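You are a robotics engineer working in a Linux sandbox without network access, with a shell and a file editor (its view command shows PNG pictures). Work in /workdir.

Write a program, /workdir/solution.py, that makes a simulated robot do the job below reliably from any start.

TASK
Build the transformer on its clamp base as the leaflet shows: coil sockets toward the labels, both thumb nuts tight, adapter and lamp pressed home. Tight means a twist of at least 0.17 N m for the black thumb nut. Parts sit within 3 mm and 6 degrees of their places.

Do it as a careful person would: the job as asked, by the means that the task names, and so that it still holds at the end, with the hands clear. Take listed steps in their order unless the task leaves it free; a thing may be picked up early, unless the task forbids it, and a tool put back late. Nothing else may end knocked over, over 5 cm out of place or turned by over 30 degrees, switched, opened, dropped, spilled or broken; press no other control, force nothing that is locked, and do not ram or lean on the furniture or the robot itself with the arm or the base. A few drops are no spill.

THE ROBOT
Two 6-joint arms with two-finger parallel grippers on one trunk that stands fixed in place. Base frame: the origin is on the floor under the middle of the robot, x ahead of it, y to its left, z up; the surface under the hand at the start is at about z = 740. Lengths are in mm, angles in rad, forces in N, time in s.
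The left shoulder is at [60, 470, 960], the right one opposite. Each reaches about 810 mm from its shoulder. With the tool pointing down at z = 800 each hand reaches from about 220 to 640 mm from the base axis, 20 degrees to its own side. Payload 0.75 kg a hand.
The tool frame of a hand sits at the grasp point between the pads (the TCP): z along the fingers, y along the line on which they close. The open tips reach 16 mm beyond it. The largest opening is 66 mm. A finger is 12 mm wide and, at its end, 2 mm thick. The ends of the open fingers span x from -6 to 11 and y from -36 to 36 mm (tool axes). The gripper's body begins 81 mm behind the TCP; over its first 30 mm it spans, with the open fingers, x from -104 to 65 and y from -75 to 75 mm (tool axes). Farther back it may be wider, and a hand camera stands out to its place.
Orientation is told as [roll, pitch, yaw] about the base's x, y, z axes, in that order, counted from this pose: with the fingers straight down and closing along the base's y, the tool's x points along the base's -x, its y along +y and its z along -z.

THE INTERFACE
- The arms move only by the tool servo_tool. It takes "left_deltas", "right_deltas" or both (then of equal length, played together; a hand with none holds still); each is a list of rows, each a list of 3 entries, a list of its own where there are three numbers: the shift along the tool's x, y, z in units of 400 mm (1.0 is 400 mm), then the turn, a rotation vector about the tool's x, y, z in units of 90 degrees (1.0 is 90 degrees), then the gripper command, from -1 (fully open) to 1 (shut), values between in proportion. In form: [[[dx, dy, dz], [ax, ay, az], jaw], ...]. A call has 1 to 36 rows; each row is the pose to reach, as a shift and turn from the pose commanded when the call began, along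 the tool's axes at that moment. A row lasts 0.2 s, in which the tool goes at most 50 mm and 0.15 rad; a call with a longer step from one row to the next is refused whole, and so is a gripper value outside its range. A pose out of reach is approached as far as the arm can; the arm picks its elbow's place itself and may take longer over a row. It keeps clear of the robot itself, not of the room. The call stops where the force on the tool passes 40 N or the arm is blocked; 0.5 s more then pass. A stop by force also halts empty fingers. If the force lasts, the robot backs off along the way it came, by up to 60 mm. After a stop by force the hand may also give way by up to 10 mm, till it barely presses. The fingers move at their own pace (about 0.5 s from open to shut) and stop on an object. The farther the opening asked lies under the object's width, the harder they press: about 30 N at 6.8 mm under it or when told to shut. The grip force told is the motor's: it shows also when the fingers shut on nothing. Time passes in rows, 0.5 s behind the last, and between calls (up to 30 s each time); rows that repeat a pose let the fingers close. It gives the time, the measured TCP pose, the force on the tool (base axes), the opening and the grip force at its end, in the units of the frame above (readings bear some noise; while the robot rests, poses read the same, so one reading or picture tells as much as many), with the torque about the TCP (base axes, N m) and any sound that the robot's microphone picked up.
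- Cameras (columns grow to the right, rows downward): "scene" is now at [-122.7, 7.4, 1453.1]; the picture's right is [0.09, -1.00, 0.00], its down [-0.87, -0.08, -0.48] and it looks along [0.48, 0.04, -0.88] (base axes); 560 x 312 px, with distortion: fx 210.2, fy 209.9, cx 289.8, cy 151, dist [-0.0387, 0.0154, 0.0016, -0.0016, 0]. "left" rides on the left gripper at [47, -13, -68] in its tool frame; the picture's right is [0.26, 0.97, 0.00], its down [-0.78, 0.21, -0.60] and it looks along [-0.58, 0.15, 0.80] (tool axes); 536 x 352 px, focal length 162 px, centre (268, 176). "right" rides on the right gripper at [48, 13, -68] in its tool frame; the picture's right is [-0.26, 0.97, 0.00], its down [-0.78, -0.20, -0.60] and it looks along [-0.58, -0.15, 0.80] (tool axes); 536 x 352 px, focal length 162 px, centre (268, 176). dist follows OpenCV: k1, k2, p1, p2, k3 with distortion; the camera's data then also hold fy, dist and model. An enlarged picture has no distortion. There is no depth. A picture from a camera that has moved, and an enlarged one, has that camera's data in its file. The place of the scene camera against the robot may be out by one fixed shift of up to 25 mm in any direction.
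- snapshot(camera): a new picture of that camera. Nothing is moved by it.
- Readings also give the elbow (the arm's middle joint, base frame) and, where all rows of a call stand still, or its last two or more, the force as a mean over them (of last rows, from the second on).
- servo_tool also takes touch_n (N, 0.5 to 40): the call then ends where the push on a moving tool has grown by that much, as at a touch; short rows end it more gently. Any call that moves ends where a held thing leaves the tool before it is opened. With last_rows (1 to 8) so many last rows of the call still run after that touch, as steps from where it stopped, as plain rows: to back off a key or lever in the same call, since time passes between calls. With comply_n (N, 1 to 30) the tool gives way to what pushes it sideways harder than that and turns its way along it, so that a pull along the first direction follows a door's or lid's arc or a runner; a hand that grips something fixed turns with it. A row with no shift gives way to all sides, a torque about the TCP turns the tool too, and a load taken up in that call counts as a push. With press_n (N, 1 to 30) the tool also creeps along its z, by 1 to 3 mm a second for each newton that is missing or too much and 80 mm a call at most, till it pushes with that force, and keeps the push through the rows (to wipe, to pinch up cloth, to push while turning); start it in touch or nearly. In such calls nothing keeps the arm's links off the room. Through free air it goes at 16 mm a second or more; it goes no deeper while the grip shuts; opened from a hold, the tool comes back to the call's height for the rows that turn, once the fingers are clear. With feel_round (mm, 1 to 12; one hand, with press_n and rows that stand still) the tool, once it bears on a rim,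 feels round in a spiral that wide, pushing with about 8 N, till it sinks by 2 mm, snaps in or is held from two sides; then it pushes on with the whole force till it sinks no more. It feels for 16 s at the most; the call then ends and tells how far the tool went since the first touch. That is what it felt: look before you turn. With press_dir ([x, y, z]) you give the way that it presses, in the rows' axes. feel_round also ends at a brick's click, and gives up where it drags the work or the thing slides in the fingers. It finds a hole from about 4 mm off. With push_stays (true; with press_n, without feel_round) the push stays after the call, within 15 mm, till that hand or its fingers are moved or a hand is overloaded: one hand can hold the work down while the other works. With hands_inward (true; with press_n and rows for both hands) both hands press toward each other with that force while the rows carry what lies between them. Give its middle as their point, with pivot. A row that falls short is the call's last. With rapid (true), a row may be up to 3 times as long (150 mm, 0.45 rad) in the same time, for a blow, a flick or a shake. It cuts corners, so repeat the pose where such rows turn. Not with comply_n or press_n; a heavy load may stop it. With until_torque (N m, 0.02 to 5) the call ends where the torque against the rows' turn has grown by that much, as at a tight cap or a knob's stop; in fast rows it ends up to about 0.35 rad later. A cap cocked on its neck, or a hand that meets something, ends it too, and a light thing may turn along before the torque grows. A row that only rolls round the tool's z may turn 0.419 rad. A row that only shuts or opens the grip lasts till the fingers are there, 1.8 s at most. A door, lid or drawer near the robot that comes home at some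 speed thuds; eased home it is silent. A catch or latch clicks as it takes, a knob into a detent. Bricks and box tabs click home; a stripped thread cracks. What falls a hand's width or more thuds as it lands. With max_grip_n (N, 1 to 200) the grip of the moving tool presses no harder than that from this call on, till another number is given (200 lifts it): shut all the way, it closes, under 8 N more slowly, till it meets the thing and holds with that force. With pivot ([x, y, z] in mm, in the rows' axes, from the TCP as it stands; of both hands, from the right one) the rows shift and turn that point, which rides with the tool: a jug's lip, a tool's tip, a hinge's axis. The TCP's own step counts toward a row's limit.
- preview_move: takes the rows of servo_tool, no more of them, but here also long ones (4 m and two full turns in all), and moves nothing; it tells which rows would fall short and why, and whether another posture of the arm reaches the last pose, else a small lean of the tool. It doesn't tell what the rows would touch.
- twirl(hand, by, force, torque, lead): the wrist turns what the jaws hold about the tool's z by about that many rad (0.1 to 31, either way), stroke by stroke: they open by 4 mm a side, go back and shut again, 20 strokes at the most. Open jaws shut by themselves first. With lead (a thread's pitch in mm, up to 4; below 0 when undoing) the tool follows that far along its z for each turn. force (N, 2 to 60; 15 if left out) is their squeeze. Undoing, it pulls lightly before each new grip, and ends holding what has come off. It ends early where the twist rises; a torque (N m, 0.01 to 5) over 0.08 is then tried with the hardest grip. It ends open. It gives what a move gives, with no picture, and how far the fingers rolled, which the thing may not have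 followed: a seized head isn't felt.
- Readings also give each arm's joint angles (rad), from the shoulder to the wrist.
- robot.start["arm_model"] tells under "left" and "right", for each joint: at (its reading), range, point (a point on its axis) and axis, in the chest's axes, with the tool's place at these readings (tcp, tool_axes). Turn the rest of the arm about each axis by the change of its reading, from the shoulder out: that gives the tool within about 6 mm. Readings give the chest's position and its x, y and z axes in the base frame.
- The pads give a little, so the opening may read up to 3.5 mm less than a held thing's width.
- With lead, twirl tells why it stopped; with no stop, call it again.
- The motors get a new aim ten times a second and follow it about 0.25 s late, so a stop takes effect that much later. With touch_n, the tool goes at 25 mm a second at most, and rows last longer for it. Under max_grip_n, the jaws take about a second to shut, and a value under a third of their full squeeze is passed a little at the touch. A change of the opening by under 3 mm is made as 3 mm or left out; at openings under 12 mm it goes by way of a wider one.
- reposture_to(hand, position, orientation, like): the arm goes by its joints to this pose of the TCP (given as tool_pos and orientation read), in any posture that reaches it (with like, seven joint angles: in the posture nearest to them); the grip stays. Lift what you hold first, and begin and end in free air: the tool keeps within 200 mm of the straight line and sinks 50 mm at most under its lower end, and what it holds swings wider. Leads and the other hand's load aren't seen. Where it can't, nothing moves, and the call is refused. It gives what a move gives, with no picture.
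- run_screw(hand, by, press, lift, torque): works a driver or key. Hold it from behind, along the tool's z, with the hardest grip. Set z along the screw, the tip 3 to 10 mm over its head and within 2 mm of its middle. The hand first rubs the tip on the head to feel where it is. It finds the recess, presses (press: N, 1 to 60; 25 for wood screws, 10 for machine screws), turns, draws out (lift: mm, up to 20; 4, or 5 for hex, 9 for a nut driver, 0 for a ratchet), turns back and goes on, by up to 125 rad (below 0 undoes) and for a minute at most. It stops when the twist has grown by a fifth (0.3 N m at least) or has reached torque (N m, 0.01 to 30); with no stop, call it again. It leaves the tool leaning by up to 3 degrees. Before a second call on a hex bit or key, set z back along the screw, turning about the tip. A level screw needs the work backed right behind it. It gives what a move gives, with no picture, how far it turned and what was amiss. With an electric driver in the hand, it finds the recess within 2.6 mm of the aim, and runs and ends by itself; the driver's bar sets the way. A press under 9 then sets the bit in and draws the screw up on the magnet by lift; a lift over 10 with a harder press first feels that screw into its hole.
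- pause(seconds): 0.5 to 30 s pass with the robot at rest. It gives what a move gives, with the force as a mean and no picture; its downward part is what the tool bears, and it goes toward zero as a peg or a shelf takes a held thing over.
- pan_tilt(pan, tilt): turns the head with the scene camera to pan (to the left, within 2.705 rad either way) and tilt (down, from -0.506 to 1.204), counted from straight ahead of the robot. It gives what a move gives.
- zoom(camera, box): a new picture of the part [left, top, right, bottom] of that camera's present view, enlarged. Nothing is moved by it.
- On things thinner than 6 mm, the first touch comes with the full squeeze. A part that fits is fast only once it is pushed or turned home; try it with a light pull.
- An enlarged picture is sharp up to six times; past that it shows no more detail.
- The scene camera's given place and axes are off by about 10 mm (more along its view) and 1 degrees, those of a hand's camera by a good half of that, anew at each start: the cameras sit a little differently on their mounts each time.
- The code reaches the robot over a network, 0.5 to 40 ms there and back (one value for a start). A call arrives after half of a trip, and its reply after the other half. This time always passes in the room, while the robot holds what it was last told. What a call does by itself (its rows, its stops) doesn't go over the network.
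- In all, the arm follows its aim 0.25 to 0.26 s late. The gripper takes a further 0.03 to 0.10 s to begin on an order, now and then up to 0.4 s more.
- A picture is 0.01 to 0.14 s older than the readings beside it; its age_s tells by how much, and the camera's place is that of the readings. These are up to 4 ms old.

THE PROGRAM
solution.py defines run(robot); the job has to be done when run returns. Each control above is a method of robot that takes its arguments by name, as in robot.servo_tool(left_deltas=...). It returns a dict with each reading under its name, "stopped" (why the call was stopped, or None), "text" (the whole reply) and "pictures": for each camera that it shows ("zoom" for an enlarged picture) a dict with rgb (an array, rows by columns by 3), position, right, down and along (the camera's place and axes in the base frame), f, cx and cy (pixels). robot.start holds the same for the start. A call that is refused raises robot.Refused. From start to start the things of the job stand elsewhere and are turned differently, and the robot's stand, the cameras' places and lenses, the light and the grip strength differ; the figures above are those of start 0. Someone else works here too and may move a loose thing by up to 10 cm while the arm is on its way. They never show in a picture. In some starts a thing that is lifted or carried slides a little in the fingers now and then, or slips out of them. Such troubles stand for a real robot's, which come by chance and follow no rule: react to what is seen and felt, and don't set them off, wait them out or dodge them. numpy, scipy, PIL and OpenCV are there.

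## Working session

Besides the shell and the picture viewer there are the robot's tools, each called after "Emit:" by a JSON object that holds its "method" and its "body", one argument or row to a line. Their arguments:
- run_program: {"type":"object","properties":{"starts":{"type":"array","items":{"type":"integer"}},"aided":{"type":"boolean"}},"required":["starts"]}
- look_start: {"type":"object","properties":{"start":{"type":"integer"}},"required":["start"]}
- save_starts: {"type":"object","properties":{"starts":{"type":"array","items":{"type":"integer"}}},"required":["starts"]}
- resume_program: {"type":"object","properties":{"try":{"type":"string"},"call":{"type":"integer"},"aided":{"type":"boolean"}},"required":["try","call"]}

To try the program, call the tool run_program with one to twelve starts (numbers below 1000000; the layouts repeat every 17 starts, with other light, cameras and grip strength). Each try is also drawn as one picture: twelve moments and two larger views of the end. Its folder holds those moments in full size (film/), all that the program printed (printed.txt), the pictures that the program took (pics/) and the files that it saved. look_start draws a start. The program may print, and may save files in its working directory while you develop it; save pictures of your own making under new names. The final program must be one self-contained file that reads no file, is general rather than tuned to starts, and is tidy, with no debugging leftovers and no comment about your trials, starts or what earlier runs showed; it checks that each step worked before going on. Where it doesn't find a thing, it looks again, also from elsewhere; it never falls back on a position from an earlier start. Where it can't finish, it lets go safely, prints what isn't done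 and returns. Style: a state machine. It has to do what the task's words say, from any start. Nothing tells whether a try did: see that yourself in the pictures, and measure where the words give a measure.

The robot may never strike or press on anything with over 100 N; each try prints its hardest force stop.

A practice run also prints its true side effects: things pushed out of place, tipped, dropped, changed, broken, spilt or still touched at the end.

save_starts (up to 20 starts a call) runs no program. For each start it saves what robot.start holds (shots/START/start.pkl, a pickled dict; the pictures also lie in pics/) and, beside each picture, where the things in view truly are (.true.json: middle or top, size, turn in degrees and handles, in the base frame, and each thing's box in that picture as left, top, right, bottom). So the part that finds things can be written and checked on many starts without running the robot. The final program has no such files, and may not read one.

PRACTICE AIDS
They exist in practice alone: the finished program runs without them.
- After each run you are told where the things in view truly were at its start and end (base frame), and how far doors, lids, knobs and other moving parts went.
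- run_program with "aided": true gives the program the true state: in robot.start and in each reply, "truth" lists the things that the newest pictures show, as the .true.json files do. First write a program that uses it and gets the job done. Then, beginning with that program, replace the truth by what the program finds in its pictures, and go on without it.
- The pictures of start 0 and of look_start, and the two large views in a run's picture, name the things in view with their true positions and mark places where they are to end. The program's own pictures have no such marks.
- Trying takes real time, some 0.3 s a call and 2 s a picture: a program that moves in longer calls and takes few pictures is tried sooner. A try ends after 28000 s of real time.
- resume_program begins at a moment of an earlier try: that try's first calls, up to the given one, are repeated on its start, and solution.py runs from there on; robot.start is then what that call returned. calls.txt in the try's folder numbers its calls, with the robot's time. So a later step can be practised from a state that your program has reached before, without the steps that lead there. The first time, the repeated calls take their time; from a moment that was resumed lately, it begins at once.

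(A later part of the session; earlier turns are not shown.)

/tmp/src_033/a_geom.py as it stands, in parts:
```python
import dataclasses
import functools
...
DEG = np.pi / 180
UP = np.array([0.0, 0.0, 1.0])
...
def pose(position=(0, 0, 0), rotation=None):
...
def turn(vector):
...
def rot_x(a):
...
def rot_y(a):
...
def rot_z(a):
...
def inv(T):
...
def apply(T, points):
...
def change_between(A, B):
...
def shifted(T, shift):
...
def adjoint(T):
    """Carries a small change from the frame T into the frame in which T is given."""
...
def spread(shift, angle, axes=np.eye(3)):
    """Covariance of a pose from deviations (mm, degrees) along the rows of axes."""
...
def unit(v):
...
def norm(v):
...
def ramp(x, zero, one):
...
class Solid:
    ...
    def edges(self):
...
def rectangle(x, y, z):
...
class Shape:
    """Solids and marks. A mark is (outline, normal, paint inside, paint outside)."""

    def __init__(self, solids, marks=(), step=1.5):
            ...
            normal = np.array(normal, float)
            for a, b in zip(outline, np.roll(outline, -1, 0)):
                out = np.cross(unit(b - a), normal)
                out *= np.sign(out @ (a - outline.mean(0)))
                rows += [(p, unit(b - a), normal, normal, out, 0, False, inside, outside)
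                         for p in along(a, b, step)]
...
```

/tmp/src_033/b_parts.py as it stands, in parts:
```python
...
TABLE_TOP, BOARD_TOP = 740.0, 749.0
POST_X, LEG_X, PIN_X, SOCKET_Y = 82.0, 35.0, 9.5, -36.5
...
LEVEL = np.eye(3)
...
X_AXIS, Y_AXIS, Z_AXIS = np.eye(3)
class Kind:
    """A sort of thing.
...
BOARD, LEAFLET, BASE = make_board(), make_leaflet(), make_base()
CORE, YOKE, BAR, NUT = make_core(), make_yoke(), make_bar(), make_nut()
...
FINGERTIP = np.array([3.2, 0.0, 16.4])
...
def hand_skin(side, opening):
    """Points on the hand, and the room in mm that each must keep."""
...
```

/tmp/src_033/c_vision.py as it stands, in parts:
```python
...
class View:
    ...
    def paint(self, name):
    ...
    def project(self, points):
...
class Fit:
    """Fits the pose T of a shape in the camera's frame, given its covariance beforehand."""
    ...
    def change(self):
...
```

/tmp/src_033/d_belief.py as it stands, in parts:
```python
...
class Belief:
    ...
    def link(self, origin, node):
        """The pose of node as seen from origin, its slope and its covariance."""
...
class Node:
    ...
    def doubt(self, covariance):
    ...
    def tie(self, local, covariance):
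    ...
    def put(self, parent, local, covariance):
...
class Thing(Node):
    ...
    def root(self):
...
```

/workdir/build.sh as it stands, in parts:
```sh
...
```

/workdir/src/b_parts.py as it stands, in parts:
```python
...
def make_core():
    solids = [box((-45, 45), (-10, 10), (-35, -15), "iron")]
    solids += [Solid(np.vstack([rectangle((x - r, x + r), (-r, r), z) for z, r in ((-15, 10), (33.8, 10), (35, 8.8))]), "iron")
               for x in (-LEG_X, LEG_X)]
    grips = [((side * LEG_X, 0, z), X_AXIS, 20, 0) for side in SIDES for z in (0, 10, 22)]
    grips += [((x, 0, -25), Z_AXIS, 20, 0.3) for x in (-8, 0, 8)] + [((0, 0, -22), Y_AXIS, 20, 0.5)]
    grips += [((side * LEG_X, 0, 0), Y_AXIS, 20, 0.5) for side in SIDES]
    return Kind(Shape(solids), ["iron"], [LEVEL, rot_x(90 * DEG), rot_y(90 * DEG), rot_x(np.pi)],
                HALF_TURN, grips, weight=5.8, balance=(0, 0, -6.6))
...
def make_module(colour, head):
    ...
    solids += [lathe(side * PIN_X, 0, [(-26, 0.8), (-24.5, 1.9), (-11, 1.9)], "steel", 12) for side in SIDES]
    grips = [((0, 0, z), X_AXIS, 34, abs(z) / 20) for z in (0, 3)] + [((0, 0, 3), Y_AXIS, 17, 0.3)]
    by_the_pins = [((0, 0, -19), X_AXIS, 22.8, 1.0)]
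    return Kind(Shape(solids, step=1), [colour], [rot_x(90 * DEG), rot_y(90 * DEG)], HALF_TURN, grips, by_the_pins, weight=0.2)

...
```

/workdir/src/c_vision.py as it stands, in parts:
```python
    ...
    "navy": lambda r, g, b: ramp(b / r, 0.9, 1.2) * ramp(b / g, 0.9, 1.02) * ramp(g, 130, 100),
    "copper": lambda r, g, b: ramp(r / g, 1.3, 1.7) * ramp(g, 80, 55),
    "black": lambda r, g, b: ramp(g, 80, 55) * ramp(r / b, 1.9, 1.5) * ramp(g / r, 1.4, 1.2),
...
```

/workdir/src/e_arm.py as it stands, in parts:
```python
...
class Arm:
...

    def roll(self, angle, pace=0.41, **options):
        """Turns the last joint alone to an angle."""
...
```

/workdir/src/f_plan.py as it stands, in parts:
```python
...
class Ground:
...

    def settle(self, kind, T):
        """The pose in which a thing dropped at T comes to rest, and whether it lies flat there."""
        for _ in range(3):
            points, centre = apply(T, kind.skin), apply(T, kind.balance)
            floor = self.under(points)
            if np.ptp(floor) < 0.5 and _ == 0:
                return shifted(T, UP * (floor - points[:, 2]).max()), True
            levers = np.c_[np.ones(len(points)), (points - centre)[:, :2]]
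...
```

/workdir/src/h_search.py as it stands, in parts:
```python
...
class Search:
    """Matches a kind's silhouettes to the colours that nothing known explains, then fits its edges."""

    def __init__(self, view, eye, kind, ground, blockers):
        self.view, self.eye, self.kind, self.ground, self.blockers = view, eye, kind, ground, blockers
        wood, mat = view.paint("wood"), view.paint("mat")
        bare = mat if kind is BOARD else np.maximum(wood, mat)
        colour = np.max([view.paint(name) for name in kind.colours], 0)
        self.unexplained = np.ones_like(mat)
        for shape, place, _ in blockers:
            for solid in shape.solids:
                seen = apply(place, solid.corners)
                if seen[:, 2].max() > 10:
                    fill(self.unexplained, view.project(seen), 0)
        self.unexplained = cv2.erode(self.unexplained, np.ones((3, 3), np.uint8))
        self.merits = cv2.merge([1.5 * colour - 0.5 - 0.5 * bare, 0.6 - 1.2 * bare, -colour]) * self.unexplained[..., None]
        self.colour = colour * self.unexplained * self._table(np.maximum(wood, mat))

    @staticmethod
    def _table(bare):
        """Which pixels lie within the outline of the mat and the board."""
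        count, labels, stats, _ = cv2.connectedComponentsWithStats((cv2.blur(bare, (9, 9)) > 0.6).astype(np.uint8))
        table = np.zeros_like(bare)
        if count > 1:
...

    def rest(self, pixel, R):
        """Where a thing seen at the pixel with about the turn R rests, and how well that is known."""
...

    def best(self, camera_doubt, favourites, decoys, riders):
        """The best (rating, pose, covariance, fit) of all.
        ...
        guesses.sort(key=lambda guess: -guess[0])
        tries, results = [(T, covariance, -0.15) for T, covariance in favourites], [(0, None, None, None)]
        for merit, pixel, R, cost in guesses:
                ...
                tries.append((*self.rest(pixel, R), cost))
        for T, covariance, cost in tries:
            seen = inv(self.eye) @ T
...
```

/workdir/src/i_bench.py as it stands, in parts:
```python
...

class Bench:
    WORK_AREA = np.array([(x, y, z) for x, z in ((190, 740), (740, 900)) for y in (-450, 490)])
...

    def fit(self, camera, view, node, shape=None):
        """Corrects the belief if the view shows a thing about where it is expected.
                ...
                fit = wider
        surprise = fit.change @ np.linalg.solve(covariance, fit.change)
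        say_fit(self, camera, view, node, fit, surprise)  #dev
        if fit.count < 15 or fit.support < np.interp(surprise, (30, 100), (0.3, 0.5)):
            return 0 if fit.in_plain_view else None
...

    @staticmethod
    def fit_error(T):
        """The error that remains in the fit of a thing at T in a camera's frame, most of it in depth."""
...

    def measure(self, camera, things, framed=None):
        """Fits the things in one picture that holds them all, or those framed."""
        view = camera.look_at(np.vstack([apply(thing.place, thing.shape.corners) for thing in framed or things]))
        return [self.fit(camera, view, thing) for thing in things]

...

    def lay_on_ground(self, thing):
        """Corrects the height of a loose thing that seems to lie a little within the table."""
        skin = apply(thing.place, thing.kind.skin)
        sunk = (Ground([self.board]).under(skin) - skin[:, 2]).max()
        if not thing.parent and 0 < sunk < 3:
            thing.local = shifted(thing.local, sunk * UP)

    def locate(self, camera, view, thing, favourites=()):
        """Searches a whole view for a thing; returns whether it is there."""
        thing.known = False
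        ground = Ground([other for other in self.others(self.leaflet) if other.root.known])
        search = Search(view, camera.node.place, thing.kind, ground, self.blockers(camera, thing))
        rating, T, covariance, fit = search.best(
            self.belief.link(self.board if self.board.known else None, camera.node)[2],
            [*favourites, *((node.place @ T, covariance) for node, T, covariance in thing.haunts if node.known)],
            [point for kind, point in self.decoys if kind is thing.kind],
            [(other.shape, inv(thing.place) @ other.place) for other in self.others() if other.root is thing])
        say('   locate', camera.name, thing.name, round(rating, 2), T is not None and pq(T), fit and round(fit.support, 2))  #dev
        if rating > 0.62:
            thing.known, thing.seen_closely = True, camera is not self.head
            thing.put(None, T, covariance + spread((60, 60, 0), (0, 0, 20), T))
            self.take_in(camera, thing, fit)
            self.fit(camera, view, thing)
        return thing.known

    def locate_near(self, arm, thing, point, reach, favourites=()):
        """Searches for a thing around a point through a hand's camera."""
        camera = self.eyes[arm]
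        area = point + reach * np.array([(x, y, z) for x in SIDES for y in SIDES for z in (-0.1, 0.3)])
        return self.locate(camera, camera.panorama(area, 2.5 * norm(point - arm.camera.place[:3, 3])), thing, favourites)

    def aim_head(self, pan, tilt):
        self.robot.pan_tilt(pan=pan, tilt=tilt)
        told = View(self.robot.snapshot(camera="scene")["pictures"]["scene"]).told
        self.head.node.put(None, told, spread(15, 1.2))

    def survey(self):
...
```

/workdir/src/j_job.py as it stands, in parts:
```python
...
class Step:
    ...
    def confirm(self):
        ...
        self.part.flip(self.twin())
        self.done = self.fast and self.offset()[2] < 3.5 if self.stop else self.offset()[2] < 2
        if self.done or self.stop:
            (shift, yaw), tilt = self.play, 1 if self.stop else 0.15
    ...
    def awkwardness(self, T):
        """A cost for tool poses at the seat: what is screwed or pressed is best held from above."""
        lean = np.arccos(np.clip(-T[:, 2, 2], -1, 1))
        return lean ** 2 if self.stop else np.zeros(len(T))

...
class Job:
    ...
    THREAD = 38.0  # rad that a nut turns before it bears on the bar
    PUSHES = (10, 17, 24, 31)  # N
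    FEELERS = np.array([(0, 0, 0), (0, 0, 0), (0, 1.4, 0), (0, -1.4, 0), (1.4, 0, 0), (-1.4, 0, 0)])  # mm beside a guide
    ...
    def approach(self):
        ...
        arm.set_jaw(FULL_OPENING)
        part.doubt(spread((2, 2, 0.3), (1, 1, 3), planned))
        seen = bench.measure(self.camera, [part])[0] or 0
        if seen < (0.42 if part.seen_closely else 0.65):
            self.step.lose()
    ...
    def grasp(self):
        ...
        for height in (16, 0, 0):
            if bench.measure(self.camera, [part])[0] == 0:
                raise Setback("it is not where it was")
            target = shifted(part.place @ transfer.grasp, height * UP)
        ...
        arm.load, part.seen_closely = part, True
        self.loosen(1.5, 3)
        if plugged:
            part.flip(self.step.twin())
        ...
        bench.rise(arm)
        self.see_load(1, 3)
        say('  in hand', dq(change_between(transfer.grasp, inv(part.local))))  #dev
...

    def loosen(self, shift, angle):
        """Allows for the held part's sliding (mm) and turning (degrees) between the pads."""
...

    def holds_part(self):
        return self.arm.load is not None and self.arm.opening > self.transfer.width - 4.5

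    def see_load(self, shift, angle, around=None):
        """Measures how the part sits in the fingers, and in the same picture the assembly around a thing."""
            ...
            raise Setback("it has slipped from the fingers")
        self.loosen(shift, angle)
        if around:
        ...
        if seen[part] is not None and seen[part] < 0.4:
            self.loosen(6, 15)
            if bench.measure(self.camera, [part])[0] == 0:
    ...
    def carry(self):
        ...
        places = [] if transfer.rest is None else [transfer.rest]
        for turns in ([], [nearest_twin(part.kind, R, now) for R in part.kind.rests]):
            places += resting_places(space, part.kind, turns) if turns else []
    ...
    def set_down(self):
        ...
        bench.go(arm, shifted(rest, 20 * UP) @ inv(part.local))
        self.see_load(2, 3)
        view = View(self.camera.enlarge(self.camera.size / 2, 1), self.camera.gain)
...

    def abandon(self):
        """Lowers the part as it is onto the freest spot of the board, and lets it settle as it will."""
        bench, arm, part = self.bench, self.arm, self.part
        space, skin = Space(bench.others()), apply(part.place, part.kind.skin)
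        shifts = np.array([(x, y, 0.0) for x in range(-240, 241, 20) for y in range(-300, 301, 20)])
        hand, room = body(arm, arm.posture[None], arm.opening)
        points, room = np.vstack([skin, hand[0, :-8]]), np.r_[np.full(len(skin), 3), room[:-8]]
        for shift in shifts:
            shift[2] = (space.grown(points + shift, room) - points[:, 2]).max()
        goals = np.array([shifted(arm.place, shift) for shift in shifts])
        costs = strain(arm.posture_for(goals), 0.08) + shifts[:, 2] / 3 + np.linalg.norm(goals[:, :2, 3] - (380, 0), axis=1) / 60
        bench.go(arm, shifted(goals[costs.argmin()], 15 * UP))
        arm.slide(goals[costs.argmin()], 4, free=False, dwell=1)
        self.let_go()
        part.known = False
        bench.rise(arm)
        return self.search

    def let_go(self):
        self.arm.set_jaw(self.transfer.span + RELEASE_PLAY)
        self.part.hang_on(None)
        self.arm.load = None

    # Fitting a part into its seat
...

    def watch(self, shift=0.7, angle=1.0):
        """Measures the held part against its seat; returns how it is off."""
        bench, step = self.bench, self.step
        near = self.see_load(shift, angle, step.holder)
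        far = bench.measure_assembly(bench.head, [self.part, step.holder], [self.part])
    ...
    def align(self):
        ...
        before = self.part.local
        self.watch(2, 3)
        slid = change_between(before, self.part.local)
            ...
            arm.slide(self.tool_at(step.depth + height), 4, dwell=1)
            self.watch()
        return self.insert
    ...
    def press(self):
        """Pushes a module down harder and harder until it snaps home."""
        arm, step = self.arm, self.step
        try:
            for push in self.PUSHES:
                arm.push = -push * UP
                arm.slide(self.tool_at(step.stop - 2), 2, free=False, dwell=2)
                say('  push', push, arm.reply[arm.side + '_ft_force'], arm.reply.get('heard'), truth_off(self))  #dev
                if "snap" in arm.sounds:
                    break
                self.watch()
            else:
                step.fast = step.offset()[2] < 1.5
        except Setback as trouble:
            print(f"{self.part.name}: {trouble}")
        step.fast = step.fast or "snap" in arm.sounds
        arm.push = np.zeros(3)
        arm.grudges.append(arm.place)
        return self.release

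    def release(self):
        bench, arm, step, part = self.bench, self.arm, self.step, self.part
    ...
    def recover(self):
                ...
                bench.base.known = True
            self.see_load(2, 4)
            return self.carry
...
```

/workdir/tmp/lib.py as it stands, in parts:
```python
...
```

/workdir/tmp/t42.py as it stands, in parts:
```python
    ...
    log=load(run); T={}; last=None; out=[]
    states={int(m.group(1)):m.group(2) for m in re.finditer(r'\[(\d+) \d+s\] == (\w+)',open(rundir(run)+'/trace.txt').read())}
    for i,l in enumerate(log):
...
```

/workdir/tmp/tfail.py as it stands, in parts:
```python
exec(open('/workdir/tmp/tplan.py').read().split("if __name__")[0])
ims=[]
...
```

View /workdir/tmp/a.png

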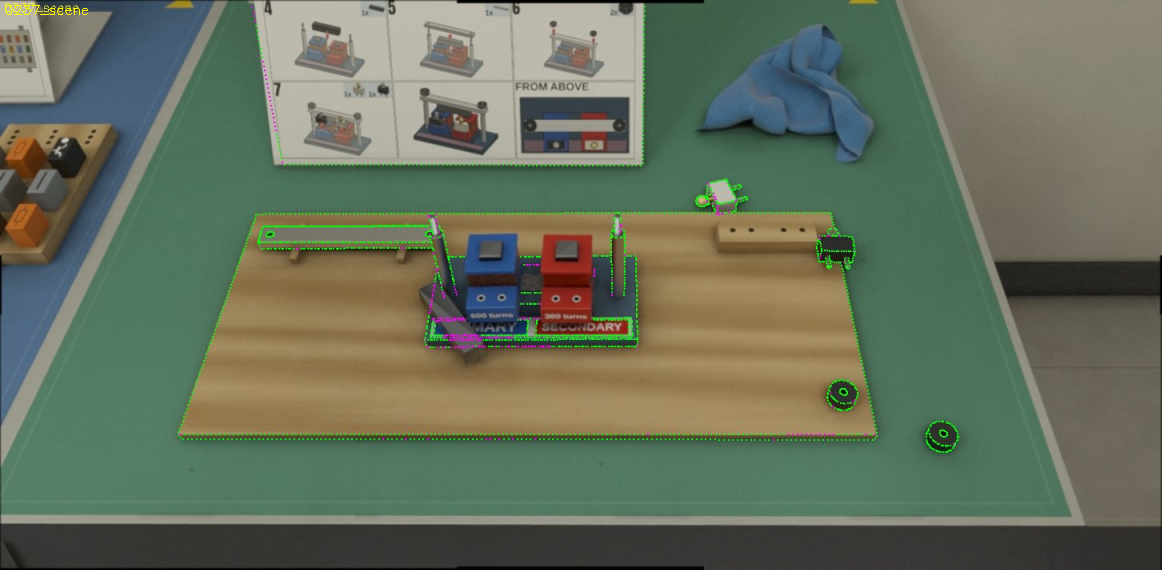

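```bash
cd /workdir && W=140 tmp/tr.sh 033_start1 880 | head -22 | cut -c1-110; ls runs/033_start1/ck_* | tail -3; cat tmp/treplay.py; cat tmp/tplan.py | head -50
```

```text
[880 968s] off seat [-0.5 -0.9 12.5 0.4 -0.1 -0.1] F [-10.0, -15.5, 9.4] T[-1 0 12.] y181 t5
[883 970s] off seat [-0.8 -1.3 12.1 0.5 -0.2 0 ] F [-7.1, -11.8, 10.9] T[-2 -2 11.] y181 t5
[883 970s] SETBACK lamp it does not go down
[883 970s] == recover (1433)
[887 973s] == carry (1438)
[887 973s] == abandon (1438)
[887 973s] SETBACK lamp no free path for the right arm
[887 973s] == recover (1438)
[891 975s] == carry (1443)
[891 975s] == abandon (1443)
[891 975s] SETBACK lamp no free path for the right arm
[891 975s] == recover (1443)
[895 978s] == carry (1447)
[895 978s] == abandon (1447)
[895 978s] SETBACK lamp no free path for the right arm
[895 978s] == recover (1447)
[899 980s] == carry (1451)
[899 980s] == abandon (1451)
[899 980s] SETBACK lamp no free path for the right arm
[899 980s] == recover (1451)
[901 983s] == abandon (1453)
[901 983s] SETBACK lamp no free path for the right arm
runs/033_start1/ck_0773_choose.pkl
runs/033_start1/ck_0789_align.pkl
runs/033_start1/ck_0838_align.pkl
exec(open('/workdir/tmp/lib2.py').read())
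def say_fit(s,camera,view,node,f,m):
    if VERB: print('   fit',camera.name[0],getattr(node,'name','fingers'),f'n{f.count:.0f} s{f.support:.2f} m{m:.0f}',dq(f.change))
VERB=0
class Replay:
    class Refused(Exception): pass
    def __init__(s,run):
        s.run=run; s.log=load(run); s.i=0; d=rundir(run)
        s.start=dict(s.log[0][2]); s.start['pictures']={c:dict(p,rgb=cv2.imread(sorted(glob.glob(f'{d}/pics/*_{c}.png'))[0])[...,::-1]) for c,p in s.start['pictures'].items()}
    def __getattr__(s,n):
        def f(**k):
            s.i+=1; name,kk,r,_=s.log[s.i]
            if name!=n: raise StopIteration(f'diverged at {s.i} {name} {n}')
            r=dict(r)
            if n=='zoom': r['pictures']={'zoom':picture(s.run,s.i)}
            if n=='snapshot': r['pictures']={c:dict(p,rgb=np.zeros((9,9,3),np.uint8)) for c,p in r['pictures'].items()}
            return r
        return f
if __name__=='__main__':
  for run in sys.argv[1:]:
    rb=Replay(run); job=Job(rb)
    try: job.start(); job.search()
    except StopIteration as e: print(e)
    b=job.bench; t=[t['centre'] for t in rb.log[0][2]['truth'] if t['name']=='clamp base'][0]
    print(run,'base error',(b.base.place[:2,3]-t[:2]).round(1),'sd',np.sqrt(np.diag(b.belief.link(None,b.base)[2]))[:2].round(1))
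    for a in b.arms: print('  ',a.side,'root',dq(change_between(pose(SHOULDERS[a.side]),a.root.place)),'joints',(a.joints.offsets/DEG).round(1),'cam',dq(change_between(a.CAMERAS[a.side],a.camera.local)))
exec(open('/workdir/tmp/lib2.py').read())
NAMES={'horseshoe core':CORE,'iron yoke':YOKE,'clamp bar':BAR,'blue coil':BLUE_COIL,'red coil':RED_COIL,'black thumb nut':NUT,'coax adapter':ADAPTER,'white lamp module':LAMP,'clamp base':BASE,'transformer kit board':BOARD,'transformer leaflet':LEAFLET}
def layout(s):
    st=pickle.load(open(f'/workdir/shots/{s}/start.pkl','rb')); rb=type('R',(),dict(start=st)); job=Job(rb); b=job.bench
    found=pickle.load(open(f'/workdir/tmp/found{s}.pkl','rb'))
    for n,T in found:
        th=next(t for t in b.things if t.kind is NAMES[n] and not t.known); th.known=True; th.local=T
    G=Ground([b.board])
    for t in b.things[3:]:
        if t.known and not (t.kind is ADAPTER and t.local[2,2]>.9):
            T=G.settle(t.kind,t.local)[0]
            if abs(T[2,3]-t.local[2,3])<4: t.local=T
    if not os.environ.get('FOUND'):
      tt=json.load(open(f'/workdir/shots/{s}/pics/000_scene.true.json'))['things']
      for t in tt:
        if t['name'] in('coax adapter','white lamp module','clamp bar'):
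            th=next(x for x in b.things if x.kind is NAMES[t['name']]); R=rot_z(t['yaw']*DEG)@(rot_x(90*DEG) if t['tilt']>45 else LEVEL)
            if norm(th.middle-t['centre'])>4: th.local=pose(t['centre']-R@th.shape.middle,R); th.local=G.settle(th.kind,th.local)[0] if t['tilt']>45 else th.local
    for a in b.arms: a.joints.read=a.posture_for(pose((300,SHOULDERS[a.side][1],1080),TOOL_DOWN))
    return job
def plan(job,st,paths=True):
    b=job.bench; txt=st.part.name.split()[-1][:4]+':'
    if not st.part.known: return txt+'UNKNOWN'
    for k in range(4):
        sp=Space(b.others(st.part)); tr=plan_transfer(sp,b.arms,st) or plan_removal(sp,b.arms,st.part)
        if tr is None: txt+='FAIL'; break
        arm=tr.arm; A=st.part.place@tr.grasp
        if tr.to_seat:
            goals=np.array([st.goal@pose(rotation=tw)@tr.grasp for tw in st.part.kind.twins]); c=posture_costs(sp,arm,goals,st.part.kind.weight,tr.width+RELEASE_PLAY,st.depth+14)+st.awkwardness(goals); Z=goals[c.argmin()]; h=st.depth+16
        else:
            if tr.rest is None:
                txt+='[skew %.0f w%.0f/%.0f]'%(np.arccos(min(1,tr.axis@tr.grasp[:3,1]))/DEG,tr.width,tr.span); now=st.part.place[:3,:3]
                places=resting_places(sp,st.part.kind,[nearest_twin(st.part.kind,R,now) for R in st.part.kind.rests]); c=posture_costs(sp,arm,np.array(places)@tr.grasp,st.part.kind.weight,tr.span+RELEASE_PLAY,30,lenient=True)
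                if np.isinf(c.min()): txt+='NOREST'+str(pq(A))+str(pq(st.part.place)); break
                tr.rest=places[(c-np.array(places)[:,2,:3]@now[2]).argmin()]
            Z=tr.rest@tr.grasp; h=20
        f=lambda T:'%d%s'%(np.arccos(min(1,-T[2,2]))/DEG,'!%.1f/%.2f'%(burden(arm.posture_for(T),st.part.kind.weight),arm.posture_for(T)[1]) if burden(arm.posture_for(T),st.part.kind.weight)>14.6 else '')
        txt+=arm.side[0].upper()+f(A)+'>'+f(Z)
        if paths:
            st.part.parent,st.part.local=arm.tool,inv(tr.grasp); arm.load=st.part; q=arm.posture_for(A); arm.joints.read=q; arm.reply=dict(arm.reply,**{arm.side+'_gripper_width':tr.width})
            skin=apply(st.part.place,st.part.kind.skin); least=max(35,(sp.grown(skin,3)-skin[:,2]).max()+10)
            arm.joints.read=arm.within_strength(q,raised(arm,q,least))
            try:
                t0=time.time(); way=plan_path(sp,arm,arm.posture_for(shifted(Z,h*UP))); txt+='(fold %.0fs)'%(time.time()-t0) if any(w[4]==2.15 for w in way) else ''
                if os.environ.get('V'): print(np.array([q,arm.joints.read]+way), [burden(w,arm.weight).round(1) for w in way])
            except Setback as e: txt+='(NOPATH)'
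            arm.load=None; st.part.parent=None
        txt+=' '; st.part.local=Z@inv(tr.grasp)
        if tr.to_seat: break
    st.part.local=st.goal; return txt
```

```bash
cd /workdir && cat > tmp/t43.py <<'E'
exec(open('/workdir/tmp/lib2.py').read())
import sys,re
# for held-part fits with a large change: narrow against wide support
for run in sys.argv[1:]:
    for f in sorted(glob.glob(rundir(run)+'/fits/*_0.pkl')):
        c=pickle.load(open(f,'rb'))
        if not c['held'] or c['cam']=='scene': continue
        ch=change_between(c['T'],c['found'])
        if norm(ch[:3])<1.8 and norm(ch[3:])<2.5*DEG: continue
        name=os.path.basename(f)[:-4]; c,v,bl=fitcase(run,name)
        n=Fit(v,globals()[c['kind']].shape,c['T'],spread(0.5,0.6),bl)
        st=[m for m in re.findall(r'\[(\d+) \d+s\] == (\w+)',open(rundir(run)+'/trace.txt').read()) if int(m[0])<c['call']][-1][1]
        if st!='grasp': print(run[4:],name[:4],st[:5],c['kind'],'wide %.2f'%c['support'],dq(ch),'narrow %.2f'%n.support,'%.1f %.1f'%(norm(n.change[:3]),norm(n.change[3:])/DEG))
E
python tmp/t43.py 033_start1 033_start3 033_start4 033_start5 033_start8 033_start10 033_start6 | sed 's/  */ /g' | cut -c1-120
```

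```text
start1 0244 set_d YOKE wide 0.78 [ 0.3 -0.2 -1.2 -1. 2.7 0.4] narrow 0.72 0.2 0.6
start1 0267 align YOKE wide 0.69 [ 0.4 0.1 0.5 -0.6 2.5 -0.6] narrow 0.66 0.2 0.9
start1 0732 align ADAPTER wide 0.59 [ 0.1 1.1 -2.9 -0.2 0.4 -0.3] narrow 0.57 2.0 0.6
start1 0741 align ADAPTER wide 0.61 [ 0.2 -0.3 -3.6 -1.2 0.1 0. ] narrow 0.49 2.2 0.5
start1 0791 align LAMP wide 0.43 [ 0.3 1.9 -0.1 -3.1 0.3 -0.5] narrow 0.44 0.8 0.5
start3 0068 set_d CORE wide 0.69 [ 0.2 1.3 0.2 -0.3 -0.3 3. ] narrow 0.69 1.3 3.0
start3 0108 inser CORE wide 0.72 [-0.1 -0.5 0.5 -5.5 0.3 -0.5] narrow 0.61 0.6 4.2
start3 0812 align LAMP wide 0.60 [-0. -1.3 0.4 3.4 -0.5 -0.5] narrow 0.60 1.1 0.8
start3 0921 press LAMP wide 0.42 [ 0.3 1.4 -1.2 -5. 0.5 0.2] narrow 0.46 0.4 0.7
start4 0101 set_d CORE wide 0.61 [ 0.6 -4.8 0.1 0.5 -0.1 -0.2] narrow 0.51 4.3 0.2
start4 0124 align CORE wide 0.68 [ 0.1 0.2 -6.6 0.9 0. -0.5] narrow 0.26 1.3 0.7
start4 0311 align BAR wide 0.78 [-0.3 0. -2.8 -0. 0.2 0.3] narrow 0.78 2.3 0.6
start5 0880 press LAMP wide 0.46 [ 0.2 0.5 -0.2 -3.1 -0. 0.1] narrow 0.49 0.4 0.6
start8 0300 align BAR wide 0.77 [-1.8 -0.2 -0.8 -0.7 -0. 0.1] narrow 0.77 0.6 0.5
start8 0895 align LAMP wide 0.50 [-0. 0.8 0.2 -5.1 -0.6 -0.9] narrow 0.49 0.8 0.3
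start10 0677 press ADAPTER wide 0.63 [ 0.1 0. -0.1 2.6 -0. 0.1] narrow 0.56 0.8 0.2
start10 0837 press LAMP wide 0.68 [ 0.1 0.4 -0.2 2.6 -0.2 -0. ] narrow 0.66 0.2 1.5
start10 0840 press LAMP wide 0.65 [ 0. 0.3 0.3 3. -0.3 -0.2] narrow 0.58 0.2 0.4
start10 0942 press LAMP wide 0.61 [ 0.2 1.4 0.6 4. -0.1 0.1] narrow 0.60 1.1 0.8
start6 0187 align RED_COIL wide 0.71 [-1.9 0.1 -2.2 0.2 4. -0.3] narrow 0.58 2.2 1.7
start6 1836 set_d YOKE wide 0.42 [-2.9 0.8 -3.3 -1.8 1.5 -2. ] narrow 0.03 1.0 1.2
start6 1939 align NUT wide 0.56 [-0.7 0.2 -2. -0.1 -0.4 -0. ] narrow 0.55 1.7 0.1
```

```bash
cd /workdir && cat tmp/ed.py && cat > tmp/e50.py <<'E'
exec(open('/workdir/tmp/ed.py').read())
# --- parts
sub(B,'''    solids += [Solid(np.vstack([rectangle((x - r, x + r), (-r, r), z) for z, r in ((-15, 10), (33.8, 10), (35, 8.8))]), "iron")
               for x in (-LEG_X, LEG_X)]
''','''    solids += [Solid(np.vstack([rectangle((x - r, x + r), (-r, r), z) for z, r in ((-15, 10), (33.8, 10), (35, 8.8))]), "iron")
               for x in (-LEG_X, LEG_X)]
    seams = [(np.array([(side * 25, y, -15), (side * 45, y, -15), (side * 35, y, 0)]), (0, y / 10, 0), "steel", "steel")
             for side in SIDES for y in (-10, 10)]
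''')
sub(B,'return Kind(Shape(solids), ["iron"], [LEVEL, rot_x(90 * DEG), rot_y(90','return Kind(Shape(solids, seams=seams), ["iron"], [LEVEL, rot_x(90 * DEG), rot_y(90')
sub(B,'''    seams = [(np.array([(side * 25, y, -15), (side * 45, y, -15), (side * 35, y, 0)]), (0, y / 10, 0), "steel", "steel")
             for side in SIDES for y in (-10, 10)]
''','''    marks = [(np.array([(side * 25, y, -15), (side * 45, y, -15), (side * 45, y, 33.8), (side * 25, y, 33.8)])[:2],
              (0, y / 10, 0), "steel", "steel") for side in SIDES for y in (-10, 10)]
''')
sub(B,'''    marks = [(np.array([(side * 25, y, -15), (side * 45, y, -15), (side * 45, y, 33.8), (side * 25, y, 33.8)])[:2],
              (0, y / 10, 0), "steel", "steel") for side in SIDES for y in (-10, 10)]
''','''    seams = [(np.array([(side * 25, y, -15), (side * 45, y, -15)]), (0, y / 10, 0), "steel", "steel")
             for side in SIDES for y in (-10, 10)]
''')
sub(B,'Shape(solids, seams=seams)','Shape(solids, seams)')
sub(A,'''            for a, b in zip(outline, np.roll(outline, -1, 0)):
                out = np.cross(unit(b - a), normal)
                out *= np.sign(out @ (a - outline.mean(0)))
''','''            for a, b in zip(outline if len(outline) > 2 else outline[:1], np.roll(outline, -1, 0)):
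                out = np.cross(unit(b - a), normal)
                out *= np.copysign(1, out @ (a - outline.mean(0)))
''')
sub(A,'A mark is (outline, normal, paint inside, paint outside).','A mark is (outline or line, normal, paint inside, paint outside).')
sub(B,'''+ [((0, 0, 3), Y_AXIS, 17, 0.3)]
''','''+ [((0, 0, 3), Y_AXIS, 17, 0.3)]
    grips += [((16.5 * x, 8 * y, 0), Z_AXIS, 22, 1.5) for x in SIDES for y in SIDES]
''')
# --- paints
sub(C,'''    "copper":''','''    "slate": lambda r, g, b: ramp(b / r, 1.15, 1.35) * ramp(g, 130, 100),
    "copper":''')
# --- arm
sub(E,'''    def roll(self, angle''','''    def bear_down(self, force):
        """Leans straight down with a force on what stops the tool."""
        sinking = np.linalg.solve(jacobian(self.goal), np.r_[-forward(self.goal)[2, :3], 0, 0, 0])
        self.push, self.way = -force * UP, np.tanh(sinking / 0.0004)
        self.note(self.send([self.aim_for(self.goal, self.way)] * 3))

    def roll(self, angle''')
# --- ground
sub(F,'''    def settle(self, kind, T):
        """The pose in which a thing dropped at T comes to rest, and whether it lies flat there."""
        for _ in range(3):
            points, centre = apply(T, kind.skin), apply(T, kind.balance)
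            floor = self.under(points)
            if np.ptp(floor) < 0.5 and _ == 0:
''','''    def settle(self, kind, T, ceiling=np.inf):
        """Where a thing let go at T comes to rest on what is not above ceiling, and whether it lies flat there."""
        for tipped in range(3):
            points, centre = apply(T, kind.skin), apply(T, kind.balance)
            floor = np.minimum(self.under(points), ceiling)
            if np.ptp(floor) < 0.5 and not tipped:
''')
# --- search
between(H,'''    """Matches a kind's silhouettes''','''    @staticmethod
    def _table''','''    """Matches a kind's silhouettes to the colours that nothing known explains, then fits its edges.

    With on_things, the coloured faces of the known things count as a ground on which it may lie."""

    def __init__(self, view, eye, kind, ground, blockers, on_things=False):
        self.view, self.eye, self.kind, self.ground, self.blockers = view, eye, kind, ground, blockers
        wood, mat = view.paint("wood"), view.paint("mat")
        self.unexplained, backdrop = np.ones_like(mat), np.zeros_like(mat)
        for shape, place, _ in blockers:
            for solid in shape.solids:
                seen, coloured = apply(place, solid.corners), on_things and solid.paint in ("navy", "red", "blue")
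                if seen[:, 2].max() > 10:
                    fill(backdrop if coloured else self.unexplained, view.project(seen), int(coloured))
        self.unexplained = cv2.erode(self.unexplained, np.ones((3, 3), np.uint8))
        if on_things:
            backdrop *= np.max([view.paint(name) for name in {"slate", "red", "blue"} - set(kind.colours)], 0)
        bare = mat if kind is BOARD else np.max([wood, mat, backdrop], 0)
        colour = np.max([view.paint(name) for name in kind.colours], 0) * (1 - backdrop)
        self.merits = cv2.merge([1.5 * colour - 0.5 - 0.5 * bare, 0.6 - 1.2 * bare, -colour]) * self.unexplained[..., None]
        self.colour = colour * self.unexplained * self._table(np.maximum(wood, mat))

''')
between(H,'''    def rest(self, pixel, R):''','''    def best(self''','''    def rest(self, pixel, R, ceiling=np.inf):
        """Where a thing seen at the pixel with about the turn R rests, and how well that is known."""
        T = self.lying(pixel, R, BOARD_TOP if np.isinf(ceiling) else ceiling)
        for _ in range(3):
            T, flat = self.ground.settle(self.kind, pose(T[:3, 3], R), ceiling)
            middle = apply(T, self.kind.shape.middle)
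            T = shifted(T, self.point(pixel, middle[2]) - middle)
        size = max(self.kind.shape.radius / 40, 1)
        height, tilt = (0.3 / size, 0.4 / size ** 2) if flat else (1.5, 4)
        return T, spread((2.5 * size, 2.5 * size, height), (tilt, tilt, 8), T)

    def rests(self, pixel, R):
        """The same for each of the levels that pass closely under the line of sight."""
        line = np.array([self.point(pixel, height) for height in np.arange(TABLE_TOP, TABLE_TOP + 160, 2)])
        floors = self.ground.under(line)
        levels, counts = np.unique(floors[np.abs(line[:, 2] - floors - 18) < 14].round(1), return_counts=True)
        found = [self.rest(pixel, R)]
        for level in levels[counts > 2][:3]:
            T, covariance = self.rest(pixel, R, level)
            if not any(same_place(self.kind, T, other, 5, 6) for other, _ in found):
                found.append((T, covariance))
        return found

''')
between(H,'''        tries, results = [(T, covariance, -0.15)''','''        for T, covariance, cost in tries:''','''        tries, results, taken = [(T, covariance, -0.15) for T, covariance in favourites], [(0, None, None, None)], []
        for merit, pixel, R, cost in guesses:
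            if merit < max(guesses[0][0] - 0.25, 0.1) or len(taken) >= 6:
                break
            T = self.lying(pixel, R, BOARD_TOP)
            if not any(same_place(self.kind, T, other, 0.6 * self.kind.shape.radius, 35) for other in taken):
                taken.append(T)
                tries += [(*rest, cost) for rest in self.rests(pixel, R)]
''')
# --- bench
between(I,'''    def fit(self, camera, view, node, shape=None):''','''        surprise = ''','''    def fit(self, camera, view, node, shape=None, least=0.3):
        """Corrects the belief if the view shows a thing about where it is expected.

        Returns the share of its edges that were found: 0 if that is under least, None if it is hidden."""
        T, _, covariance = self.belief.link(camera.node, node)
        covariance, blockers = covariance + self.fit_error(T), self.blockers(camera, node)
        fit = Fit(view, shape or node.shape, T, covariance, blockers)
        if any(node is arm.load and camera is self.eyes[arm] for arm in self.arms):
            slid = Fit(view, node.shape, T, covariance + sliding(node, 3, 4), blockers, seed=1)
            if slid.support > fit.support + 0.04:
                fit = slid
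        if fit.support < 0.5 and fit.in_plain_view and not shape:
            wider = Fit(view, node.shape, T, 3 * covariance + spread(4, 2), blockers, seed=1)
            if wider.support > max(fit.support + 0.15, 0.55) and wider.in_plain_view:
                fit = wider
''')
sub(I,'np.interp(surprise, (30, 100), (0.3, 0.5))','np.interp(surprise, (30, 100), (least, 0.5))')
sub(I,'''    def measure(self, camera, things, framed=None):''','''    def measure(self, camera, things, framed=None, least=0.3):''')
sub(I,'return [self.fit(camera, view, thing) for thing in things]','return [self.fit(camera, view, thing, least=least) for thing in things]')
sub(I,'''class Bench:''','''def sliding(part, shift, angle):
    """The covariance of a held part that slides (mm) and turns (degrees) between the pads."""
    across = adjoint(inv(part.local) @ pose(FINGERTIP - 5 * UP))
    return across @ spread((shift, shift / 6, shift), (angle / 4, angle, angle / 6)) @ across.T


class Bench:''')
between(I,'''    def lay_on_ground(self, thing):''','''    def locate_near(''','''    def lay_on_ground(self, thing):
        """Takes in that a loose thing lies flat if it seems to lie nearly so, and never within the table."""
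        if thing.parent:
            return
        kind, up, middle = thing.kind, thing.place[2, :3], pose(thing.shape.middle)
        tip = np.cross(max((R[2] @ twin for R in kind.rests for twin in kind.twins), key=lambda rest: rest @ up), up)
        level = thing.place @ middle @ pose(rotation=turn(tip)) @ inv(middle)
        T, flat = Ground(self.others(thing)).settle(kind, level, thing.middle[2])
        if flat and norm(tip) < 5 * DEG and abs(T[2, 3] - level[2, 3]) < 3.5:
            thing.tie(T, spread((1000, 1000, 0.3), (0.3, 0.3, 1000), T))
        skin = apply(thing.place, kind.skin)
        sunk = (Ground([self.board]).under(skin) - skin[:, 2]).max()
        if 0 < sunk < 3:
            thing.local = shifted(thing.local, sunk * UP)

    def locate(self, camera, view, thing, favourites=()):
        """Searches a whole view for a thing, at last also on top of the others; returns whether it is there."""
        thing.known = False
        ground = Ground([other for other in self.others(self.leaflet) if other.root.known])
        for on_things, enough in ((False, 0.62), (True, 0.8))[:2 if self.base.known and thing.kind.grips else 1]:
            search = Search(view, camera.node.place, thing.kind, ground, self.blockers(camera, thing), on_things)
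            rating, T, covariance, fit = search.best(
                self.belief.link(self.board if self.board.known else None, camera.node)[2],
                [*favourites, *((node.place @ T, covariance) for node, T, covariance in thing.haunts if node.known)],
                [point for kind, point in self.decoys if kind is thing.kind],
                [(other.shape, inv(thing.place) @ other.place) for other in self.others() if other.root is thing])
            say('   locate', camera.name, thing.name, on_things, round(rating, 2), T is not None and pq(T), fit and round(fit.support, 2))  #dev
            if rating > enough:
                thing.known, thing.seen_closely = True, camera is not self.head
                thing.put(None, T, covariance + spread((60, 60, 0), (0, 0, 20), T))
                self.take_in(camera, thing, fit)
                self.fit(camera, view, thing)
                break
        return thing.known

''')
# --- job
sub(J,'''        """A cost for tool poses at the seat: what is screwed or pressed is best held from above."""
        lean = np.arccos(np.clip(-T[:, 2, 2], -1, 1))
        return lean ** 2 if self.stop else np.zeros(len(T))''','''        """A cost for tool poses at the seat: what is screwed or pressed is best held and seen from above."""
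        lean = np.arccos(np.clip(-T[:, 2, 2], -1, 1))
        return (lean ** 2 + 2.5 * ramp(T[:, 2, 0], -0.6, -1)) * bool(self.stop)''')
sub(J,'''        part.doubt(spread((2, 2, 0.3), (1, 1, 3), planned))
''','''        part.doubt(spread((2, 2, 0.3), (1, 1, 3), planned))
        bench.lay_on_ground(part)
''')
sub(J,'''            if bench.measure(self.camera, [part])[0] == 0:
                raise Setback("it is not where it was")''','''            if bench.measure(self.camera, [part], least=0.2)[0] == 0:
                arm.grudges.append(part.place @ transfer.grasp)
                raise Setback("it is not where it was")''')
sub(J,'''        self.loosen(1.5, 3)
        if plugged''','''        part.doubt(sliding(part, 1.8, 4))
        if plugged''')
sub(J,'self.see_load(1, 3)','self.see_load()')
between(J,'''    def loosen(self''','''    def holds_part(''','')
sub(J,'def see_load(self, shift, angle, around=None):','def see_load(self, around=None):')
sub(J,'self.loosen(shift, angle)','part.doubt(sliding(part, 0.6, 0.8))')
sub(J,'self.loosen(6, 15)','part.doubt(sliding(part, 6, 15))')
sub(J,'self.see_load(2, 3)','self.see_load()')
sub(J,'self.see_load(2, 4)','self.see_load()')
sub(J,'def watch(self, shift=0.7, angle=1.0):','def watch(self):')
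sub(J,'self.see_load(shift, angle, step.holder)','self.see_load(step.holder)')
sub(J,'self.watch(2, 3)','self.watch()')
sub(J,'''        for turns in ([], [nearest_twin(part.kind, R, now) for R in part.kind.rests]):''','''        hand_down = np.linalg.inv(TOOL_DOWN @ part.local[:3, :3]).T
        for turns in ([], [nearest_twin(part.kind, R, hand_down) for R in part.kind.rests]):''')
sub(J,'hand_down = np.linalg.inv(TOOL_DOWN @ part.local[:3, :3]).T','hand_down = TOOL_DOWN @ part.local[:3, :3]')
between(J,'''    def abandon(self):''','''    def let_go(self)''','''    def abandon(self):
        """Lowers the part onto the freest spot of the board, and lets it settle as it will."""
        bench, arm, part = self.bench, self.arm, self.part
        space, options = Space(bench.others()), []
        hand, room = hand_skin(arm.side, 2 * round(arm.opening / 2))
        points, room = np.vstack([apply(part.local, part.kind.skin), hand]), np.r_[np.full(len(part.kind.skin), 3), room]
        for R in [arm.place[:3, :3]] + [rot_z(yaw) @ rot_y(-0.3) @ TOOL_DOWN @ rot_z(roll) for yaw in SIDES for roll in (0, 1.5, 3)]:
            for x, y in itertools.product(range(260, 560, 30), range(-260, 261, 30)):
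                T = pose((x, y, 0), R)
                T[2, 3] = (space.grown(apply(T, points), room) - apply(T, points)[:, 2]).max()
                fall = apply(T @ part.local, part.kind.skin)[:, 2].min() - BOARD_TOP
                options.append((strain(arm.posture_for(T), 0.08) + abs(fall) / 3 + np.hypot(x - 380, y) / 60, T))
        for _, T in sorted(options, key=lambda option: option[0])[:60:5]:
            with contextlib.suppress(Setback):
                bench.go(arm, shifted(T, 15 * UP))
                arm.slide(T, 4, free=False, dwell=1)
                break
        self.let_go()
        part.known = False
        bench.rise(arm)
        return self.search

''')
sub(A,'import dataclasses','import contextlib\nimport dataclasses')
between(J,'''        """Pushes a module down harder''','''    def release(self)''','''        """Pushes a module down harder and harder until it snaps home."""
        arm, step = self.arm, self.step
        try:
            for push in self.PUSHES:
                arm.bear_down(push)
                say('  push', push, arm.reply[arm.side + '_ft_force'], arm.reply.get('heard'), truth_off(self))  #dev
                if "snap" in arm.sounds:
                    break
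                if self.watch()[2] > step.stop + 2.5:
                    raise Setback("it jams in the sockets")
        except Setback:
            if "snap" not in arm.sounds:
                raise
        step.fast, arm.push = "snap" in arm.sounds, np.zeros(3)
        arm.grudges.append(arm.place)
        return self.release

''')
sub(J,'''        self.done = self.fast and self.offset()[2] < 3.5 if self.stop else self.offset()[2] < 2
''','''        height = self.offset()[2]
        self.done = height < (3.5 if self.fast else 0.8 if self.stop else 2) and (self.fast or self.part.kind is not NUT)
''')
sub(J,'PUSHES = (10, 17, 24, 31)','PUSHES = (10, 16, 22, 28, 34)')
E
python tmp/e50.py && ./build.sh dev/log.py dev/main.py && cat tmp/lib.py && ls runs/033_start4/ck_* | tail -8
```

```text
def sub(f, a, b, n=1):
    f='/workdir/src/'+f if '/' not in f else f
    s=open(f).read(); assert s.count(a)>=1, (f,a); assert n!=1 or s.count(a)==1, (f,a,s.count(a)); open(f,'w').write(s.replace(a,b))
def between(f, a, b, new):
    f='/workdir/src/'+f if '/' not in f else f
    s=open(f).read(); i=s.index(a); j=s.index(b,i) if b else len(s); open(f,'w').write(s[:i]+new+s[j:])
A,B,C,D,E,F,G,H,I,J='a_geom.py b_parts.py c_vision.py d_belief.py e_arm.py f_plan.py g_eyes.py h_search.py i_bench.py j_job.py'.split()
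2637 solution.py
import sys,time,pickle,glob,json; sys.path.insert(0,'/workdir')
for f in sorted(glob.glob('/workdir/src/*.py')): exec(compile(open(f).read(),f,'exec'))
from tools import *
np.set_printoptions(precision=2,suppress=True,linewidth=200)
def load(run): return pickle.load(open(glob.glob(f'/workdir/runs/{run}*/log.pkl')[0],'rb'))
def told(r,h): return pose(np.array(r[h+'_tool_pos'])-SHOULDERS[h],Rotation.from_euler('xyz',r[h+'_orientation']).as_matrix()@TOOL_DOWN)
def qread(r,h):
    m=-1 if h=='left' else 1
    return np.delete(r[h+'_joint angles'],2)*(m,1,1,m,1,m)
runs/033_start4/ck_0772_choose.pkl
runs/033_start4/ck_0784_press.pkl
runs/033_start4/ck_0800_choose.pkl
runs/033_start4/ck_0808_choose.pkl
runs/033_start4/ck_0831_choose.pkl
runs/033_start4/ck_0846_align.pkl
runs/033_start4/ck_0865_press.pkl
runs/033_start4/ck_0879_choose.pkl
```

```bash
cd /workdir && cat > tmp/t44.py <<'E'
__name__='x'
exec(open('/workdir/tmp/treplay.py').read())
def say(*a): print(*a)
def resume(run,call):
    job=ck(run,call); rb=Replay(run); rb.i=call; b=job.bench
    for o in [b,b.head,*b.arms,*b.eyes.values()]: o.robot=rb
    return job
if len(sys.argv)>1:
  for a in sys.argv[1:]:
    run,call=a.split(':'); job=resume(run,int(call)); t0=time.time()
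    try: print(job.search())
    except (StopIteration,Setback) as e: print(e)
    print(job.part.name,job.part.known,pq(job.part.place),round(time.time()-t0))
E
ls runs/033_start6/ck_*search* runs/033_start8/ck_*search* | head -30 | xargs -n1 basename | tr '\n' ' '; python tmp/t44.py 033_start6:227 033_start8:958 2>&1 | cut -c1-150
```

```text
ck_0002_search.pkl ck_0227_search.pkl ck_0319_search.pkl ck_0410_search.pkl ck_0450_search.pkl ck_0541_search.pkl ck_0632_search.pkl ck_0723_search.pkl ck_0814_search.pkl ck_0905_search.pkl ck_0996_search.pkl ck_1087_search.pkl ck_1178_search.pkl ck_1269_search.pkl ck_1360_search.pkl ck_1451_search.pkl ck_1542_search.pkl ck_1633_search.pkl ck_1724_search.pkl ck_0002_search.pkl ck_0958_search.pkl    locate scene yoke False 0 False None
   locate scene yoke True 1.25 [413.6 143.  771.1   0.    0.   40. ] 0.66
<bound method Job.check of <x.Job object at 0x7f84246f4050>>
yoke True [412.3 143.6 771.   -0.6  -1.   35.9] 3
   locate scene lamp False 0.92 [376.1  84.8 766.   69.3  69.3 -69.3] 0.64
<bound method Job.check of <x.Job object at 0x7f84246fd090>>
lamp True [374.6  84.7 765.9  71.1  68.2 -70.8] 3
```

```bash
cd /workdir && sed -n 50,70p tmp/tplan.py; cat > tmp/t45.py <<'E'
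__name__='x'
src=open('/workdir/tmp/tplan.py').read(); exec(src[:src.index("    st.part.local=st.goal; return txt")]+"    st.part.local=st.goal; return txt\n")
job=layout(0); b=job.bench
for k,st in enumerate(job.steps):
    if k not in (2,6):
      out=[]
      for r,R in enumerate(st.part.kind.rests):
        for (x,y),yaw in (((350,-120),0.5),((340,220),2)):
            Rr=rot_z(yaw)@R; keep=st.part.local
            st.part.local=pose((x,y,BOARD_TOP-(st.part.kind.skin@Rr[2]).min()),Rr)
            for t in b.things[3:]:
                if t is not st.part and not any(s.part is t for s in job.steps[:k]): t.known=False
            st.part.known=True
            out.append(f'r{r} '+plan(job,st,False).split(':')[1][:60])
      print(st.part.name,'|'.join(out),flush=True)
    st.part.local=st.goal; st.part.known=True
E
timeout 560 python tmp/t45.py; sed -i "s/^RESUME = .*/RESUME = '033_start4\/ck_0753'/" dev/main.py; ls runs/033_start4/ck_07*; ./build.sh dev/log.py dev/main.py
```

```text
    st.part.local=st.goal; return txt
if __name__=='__main__':
  n=int(sys.argv[1])
  for s in map(int,sys.argv[2:]):
    job=layout(s); t0=time.time(); out=[]
    for k in range(n):
        job.pick_step(); out.append(plan(job,job.step)); job.step.done=True; job.step.part.known=True; job.step.part.hang_on(job.step.holder)
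    print(s,round(time.time()-t0),'s',' '.join(out),flush=True)
core r0 L37!16.4/0.85>37 |r0 L22>22 |r1 R37>52 L22>22 |r1 L37>52 |r2 R29>60 L14>14 |r2 L52>37 L22>22 |r3 R22>67 R45>45 L22>22 |r3 L30>59 L45>45 L22>22 
blue coil r0 R7>7 L0>0 |r0 L0>0 |r1 R30>59 L29>59 |r1 L45>44 L29>59 |r2 R7>7 L37>52 |r2 L45>44 |r3 R45>45 L7>7 |r3 L29>60 L0>0 |r4 L29>59 |r4 L29>59 |r5 R45>45 L0>0 |r5 L45>45 L0>0 
yoke r0 R45>45!14.6/0.88 |r0 L0>0 |r1 R37>52 |r1 L44>44 
bar r0 R7>7 L7>7 |r0 L7>7 |r1 [skew 0 w10/10]R16>16 [skew 0 w10/10]R9>9 [skew 0 w10/10]R9>|r1 [skew 0 w10/10]L9>9 [skew 0 w10/10]L9>9 [skew 0 w10/10]L9>9 
thumb nut r0 L30>29 |r0 L0>0 |r1 [skew 0 w24/24]R2>2 [skew 0 w24/24]R2>2 [skew 0 w24/24]R2>2 |r1 [skew 0 w24/24]L2>2 [skew 0 w24/24]L2>2 [skew 0 w24/24]L2>2 |r2 R29>60 |r2 L52>37 
adapter r0 R7>7 L52>37 |r0 L52>37 |r1 R45>44 L44>44 |r1 L45>44 L52>37 
lamp r0 R52>37 |r0 L52>37 |r1 R37>52 R52>37 |r1 L45>44 L52>37 
runs/033_start4/ck_0718_choose.pkl
runs/033_start4/ck_0734_align.pkl
runs/033_start4/ck_0753_press.pkl
runs/033_start4/ck_0772_choose.pkl
runs/033_start4/ck_0784_press.pkl
2637 solution.py
```

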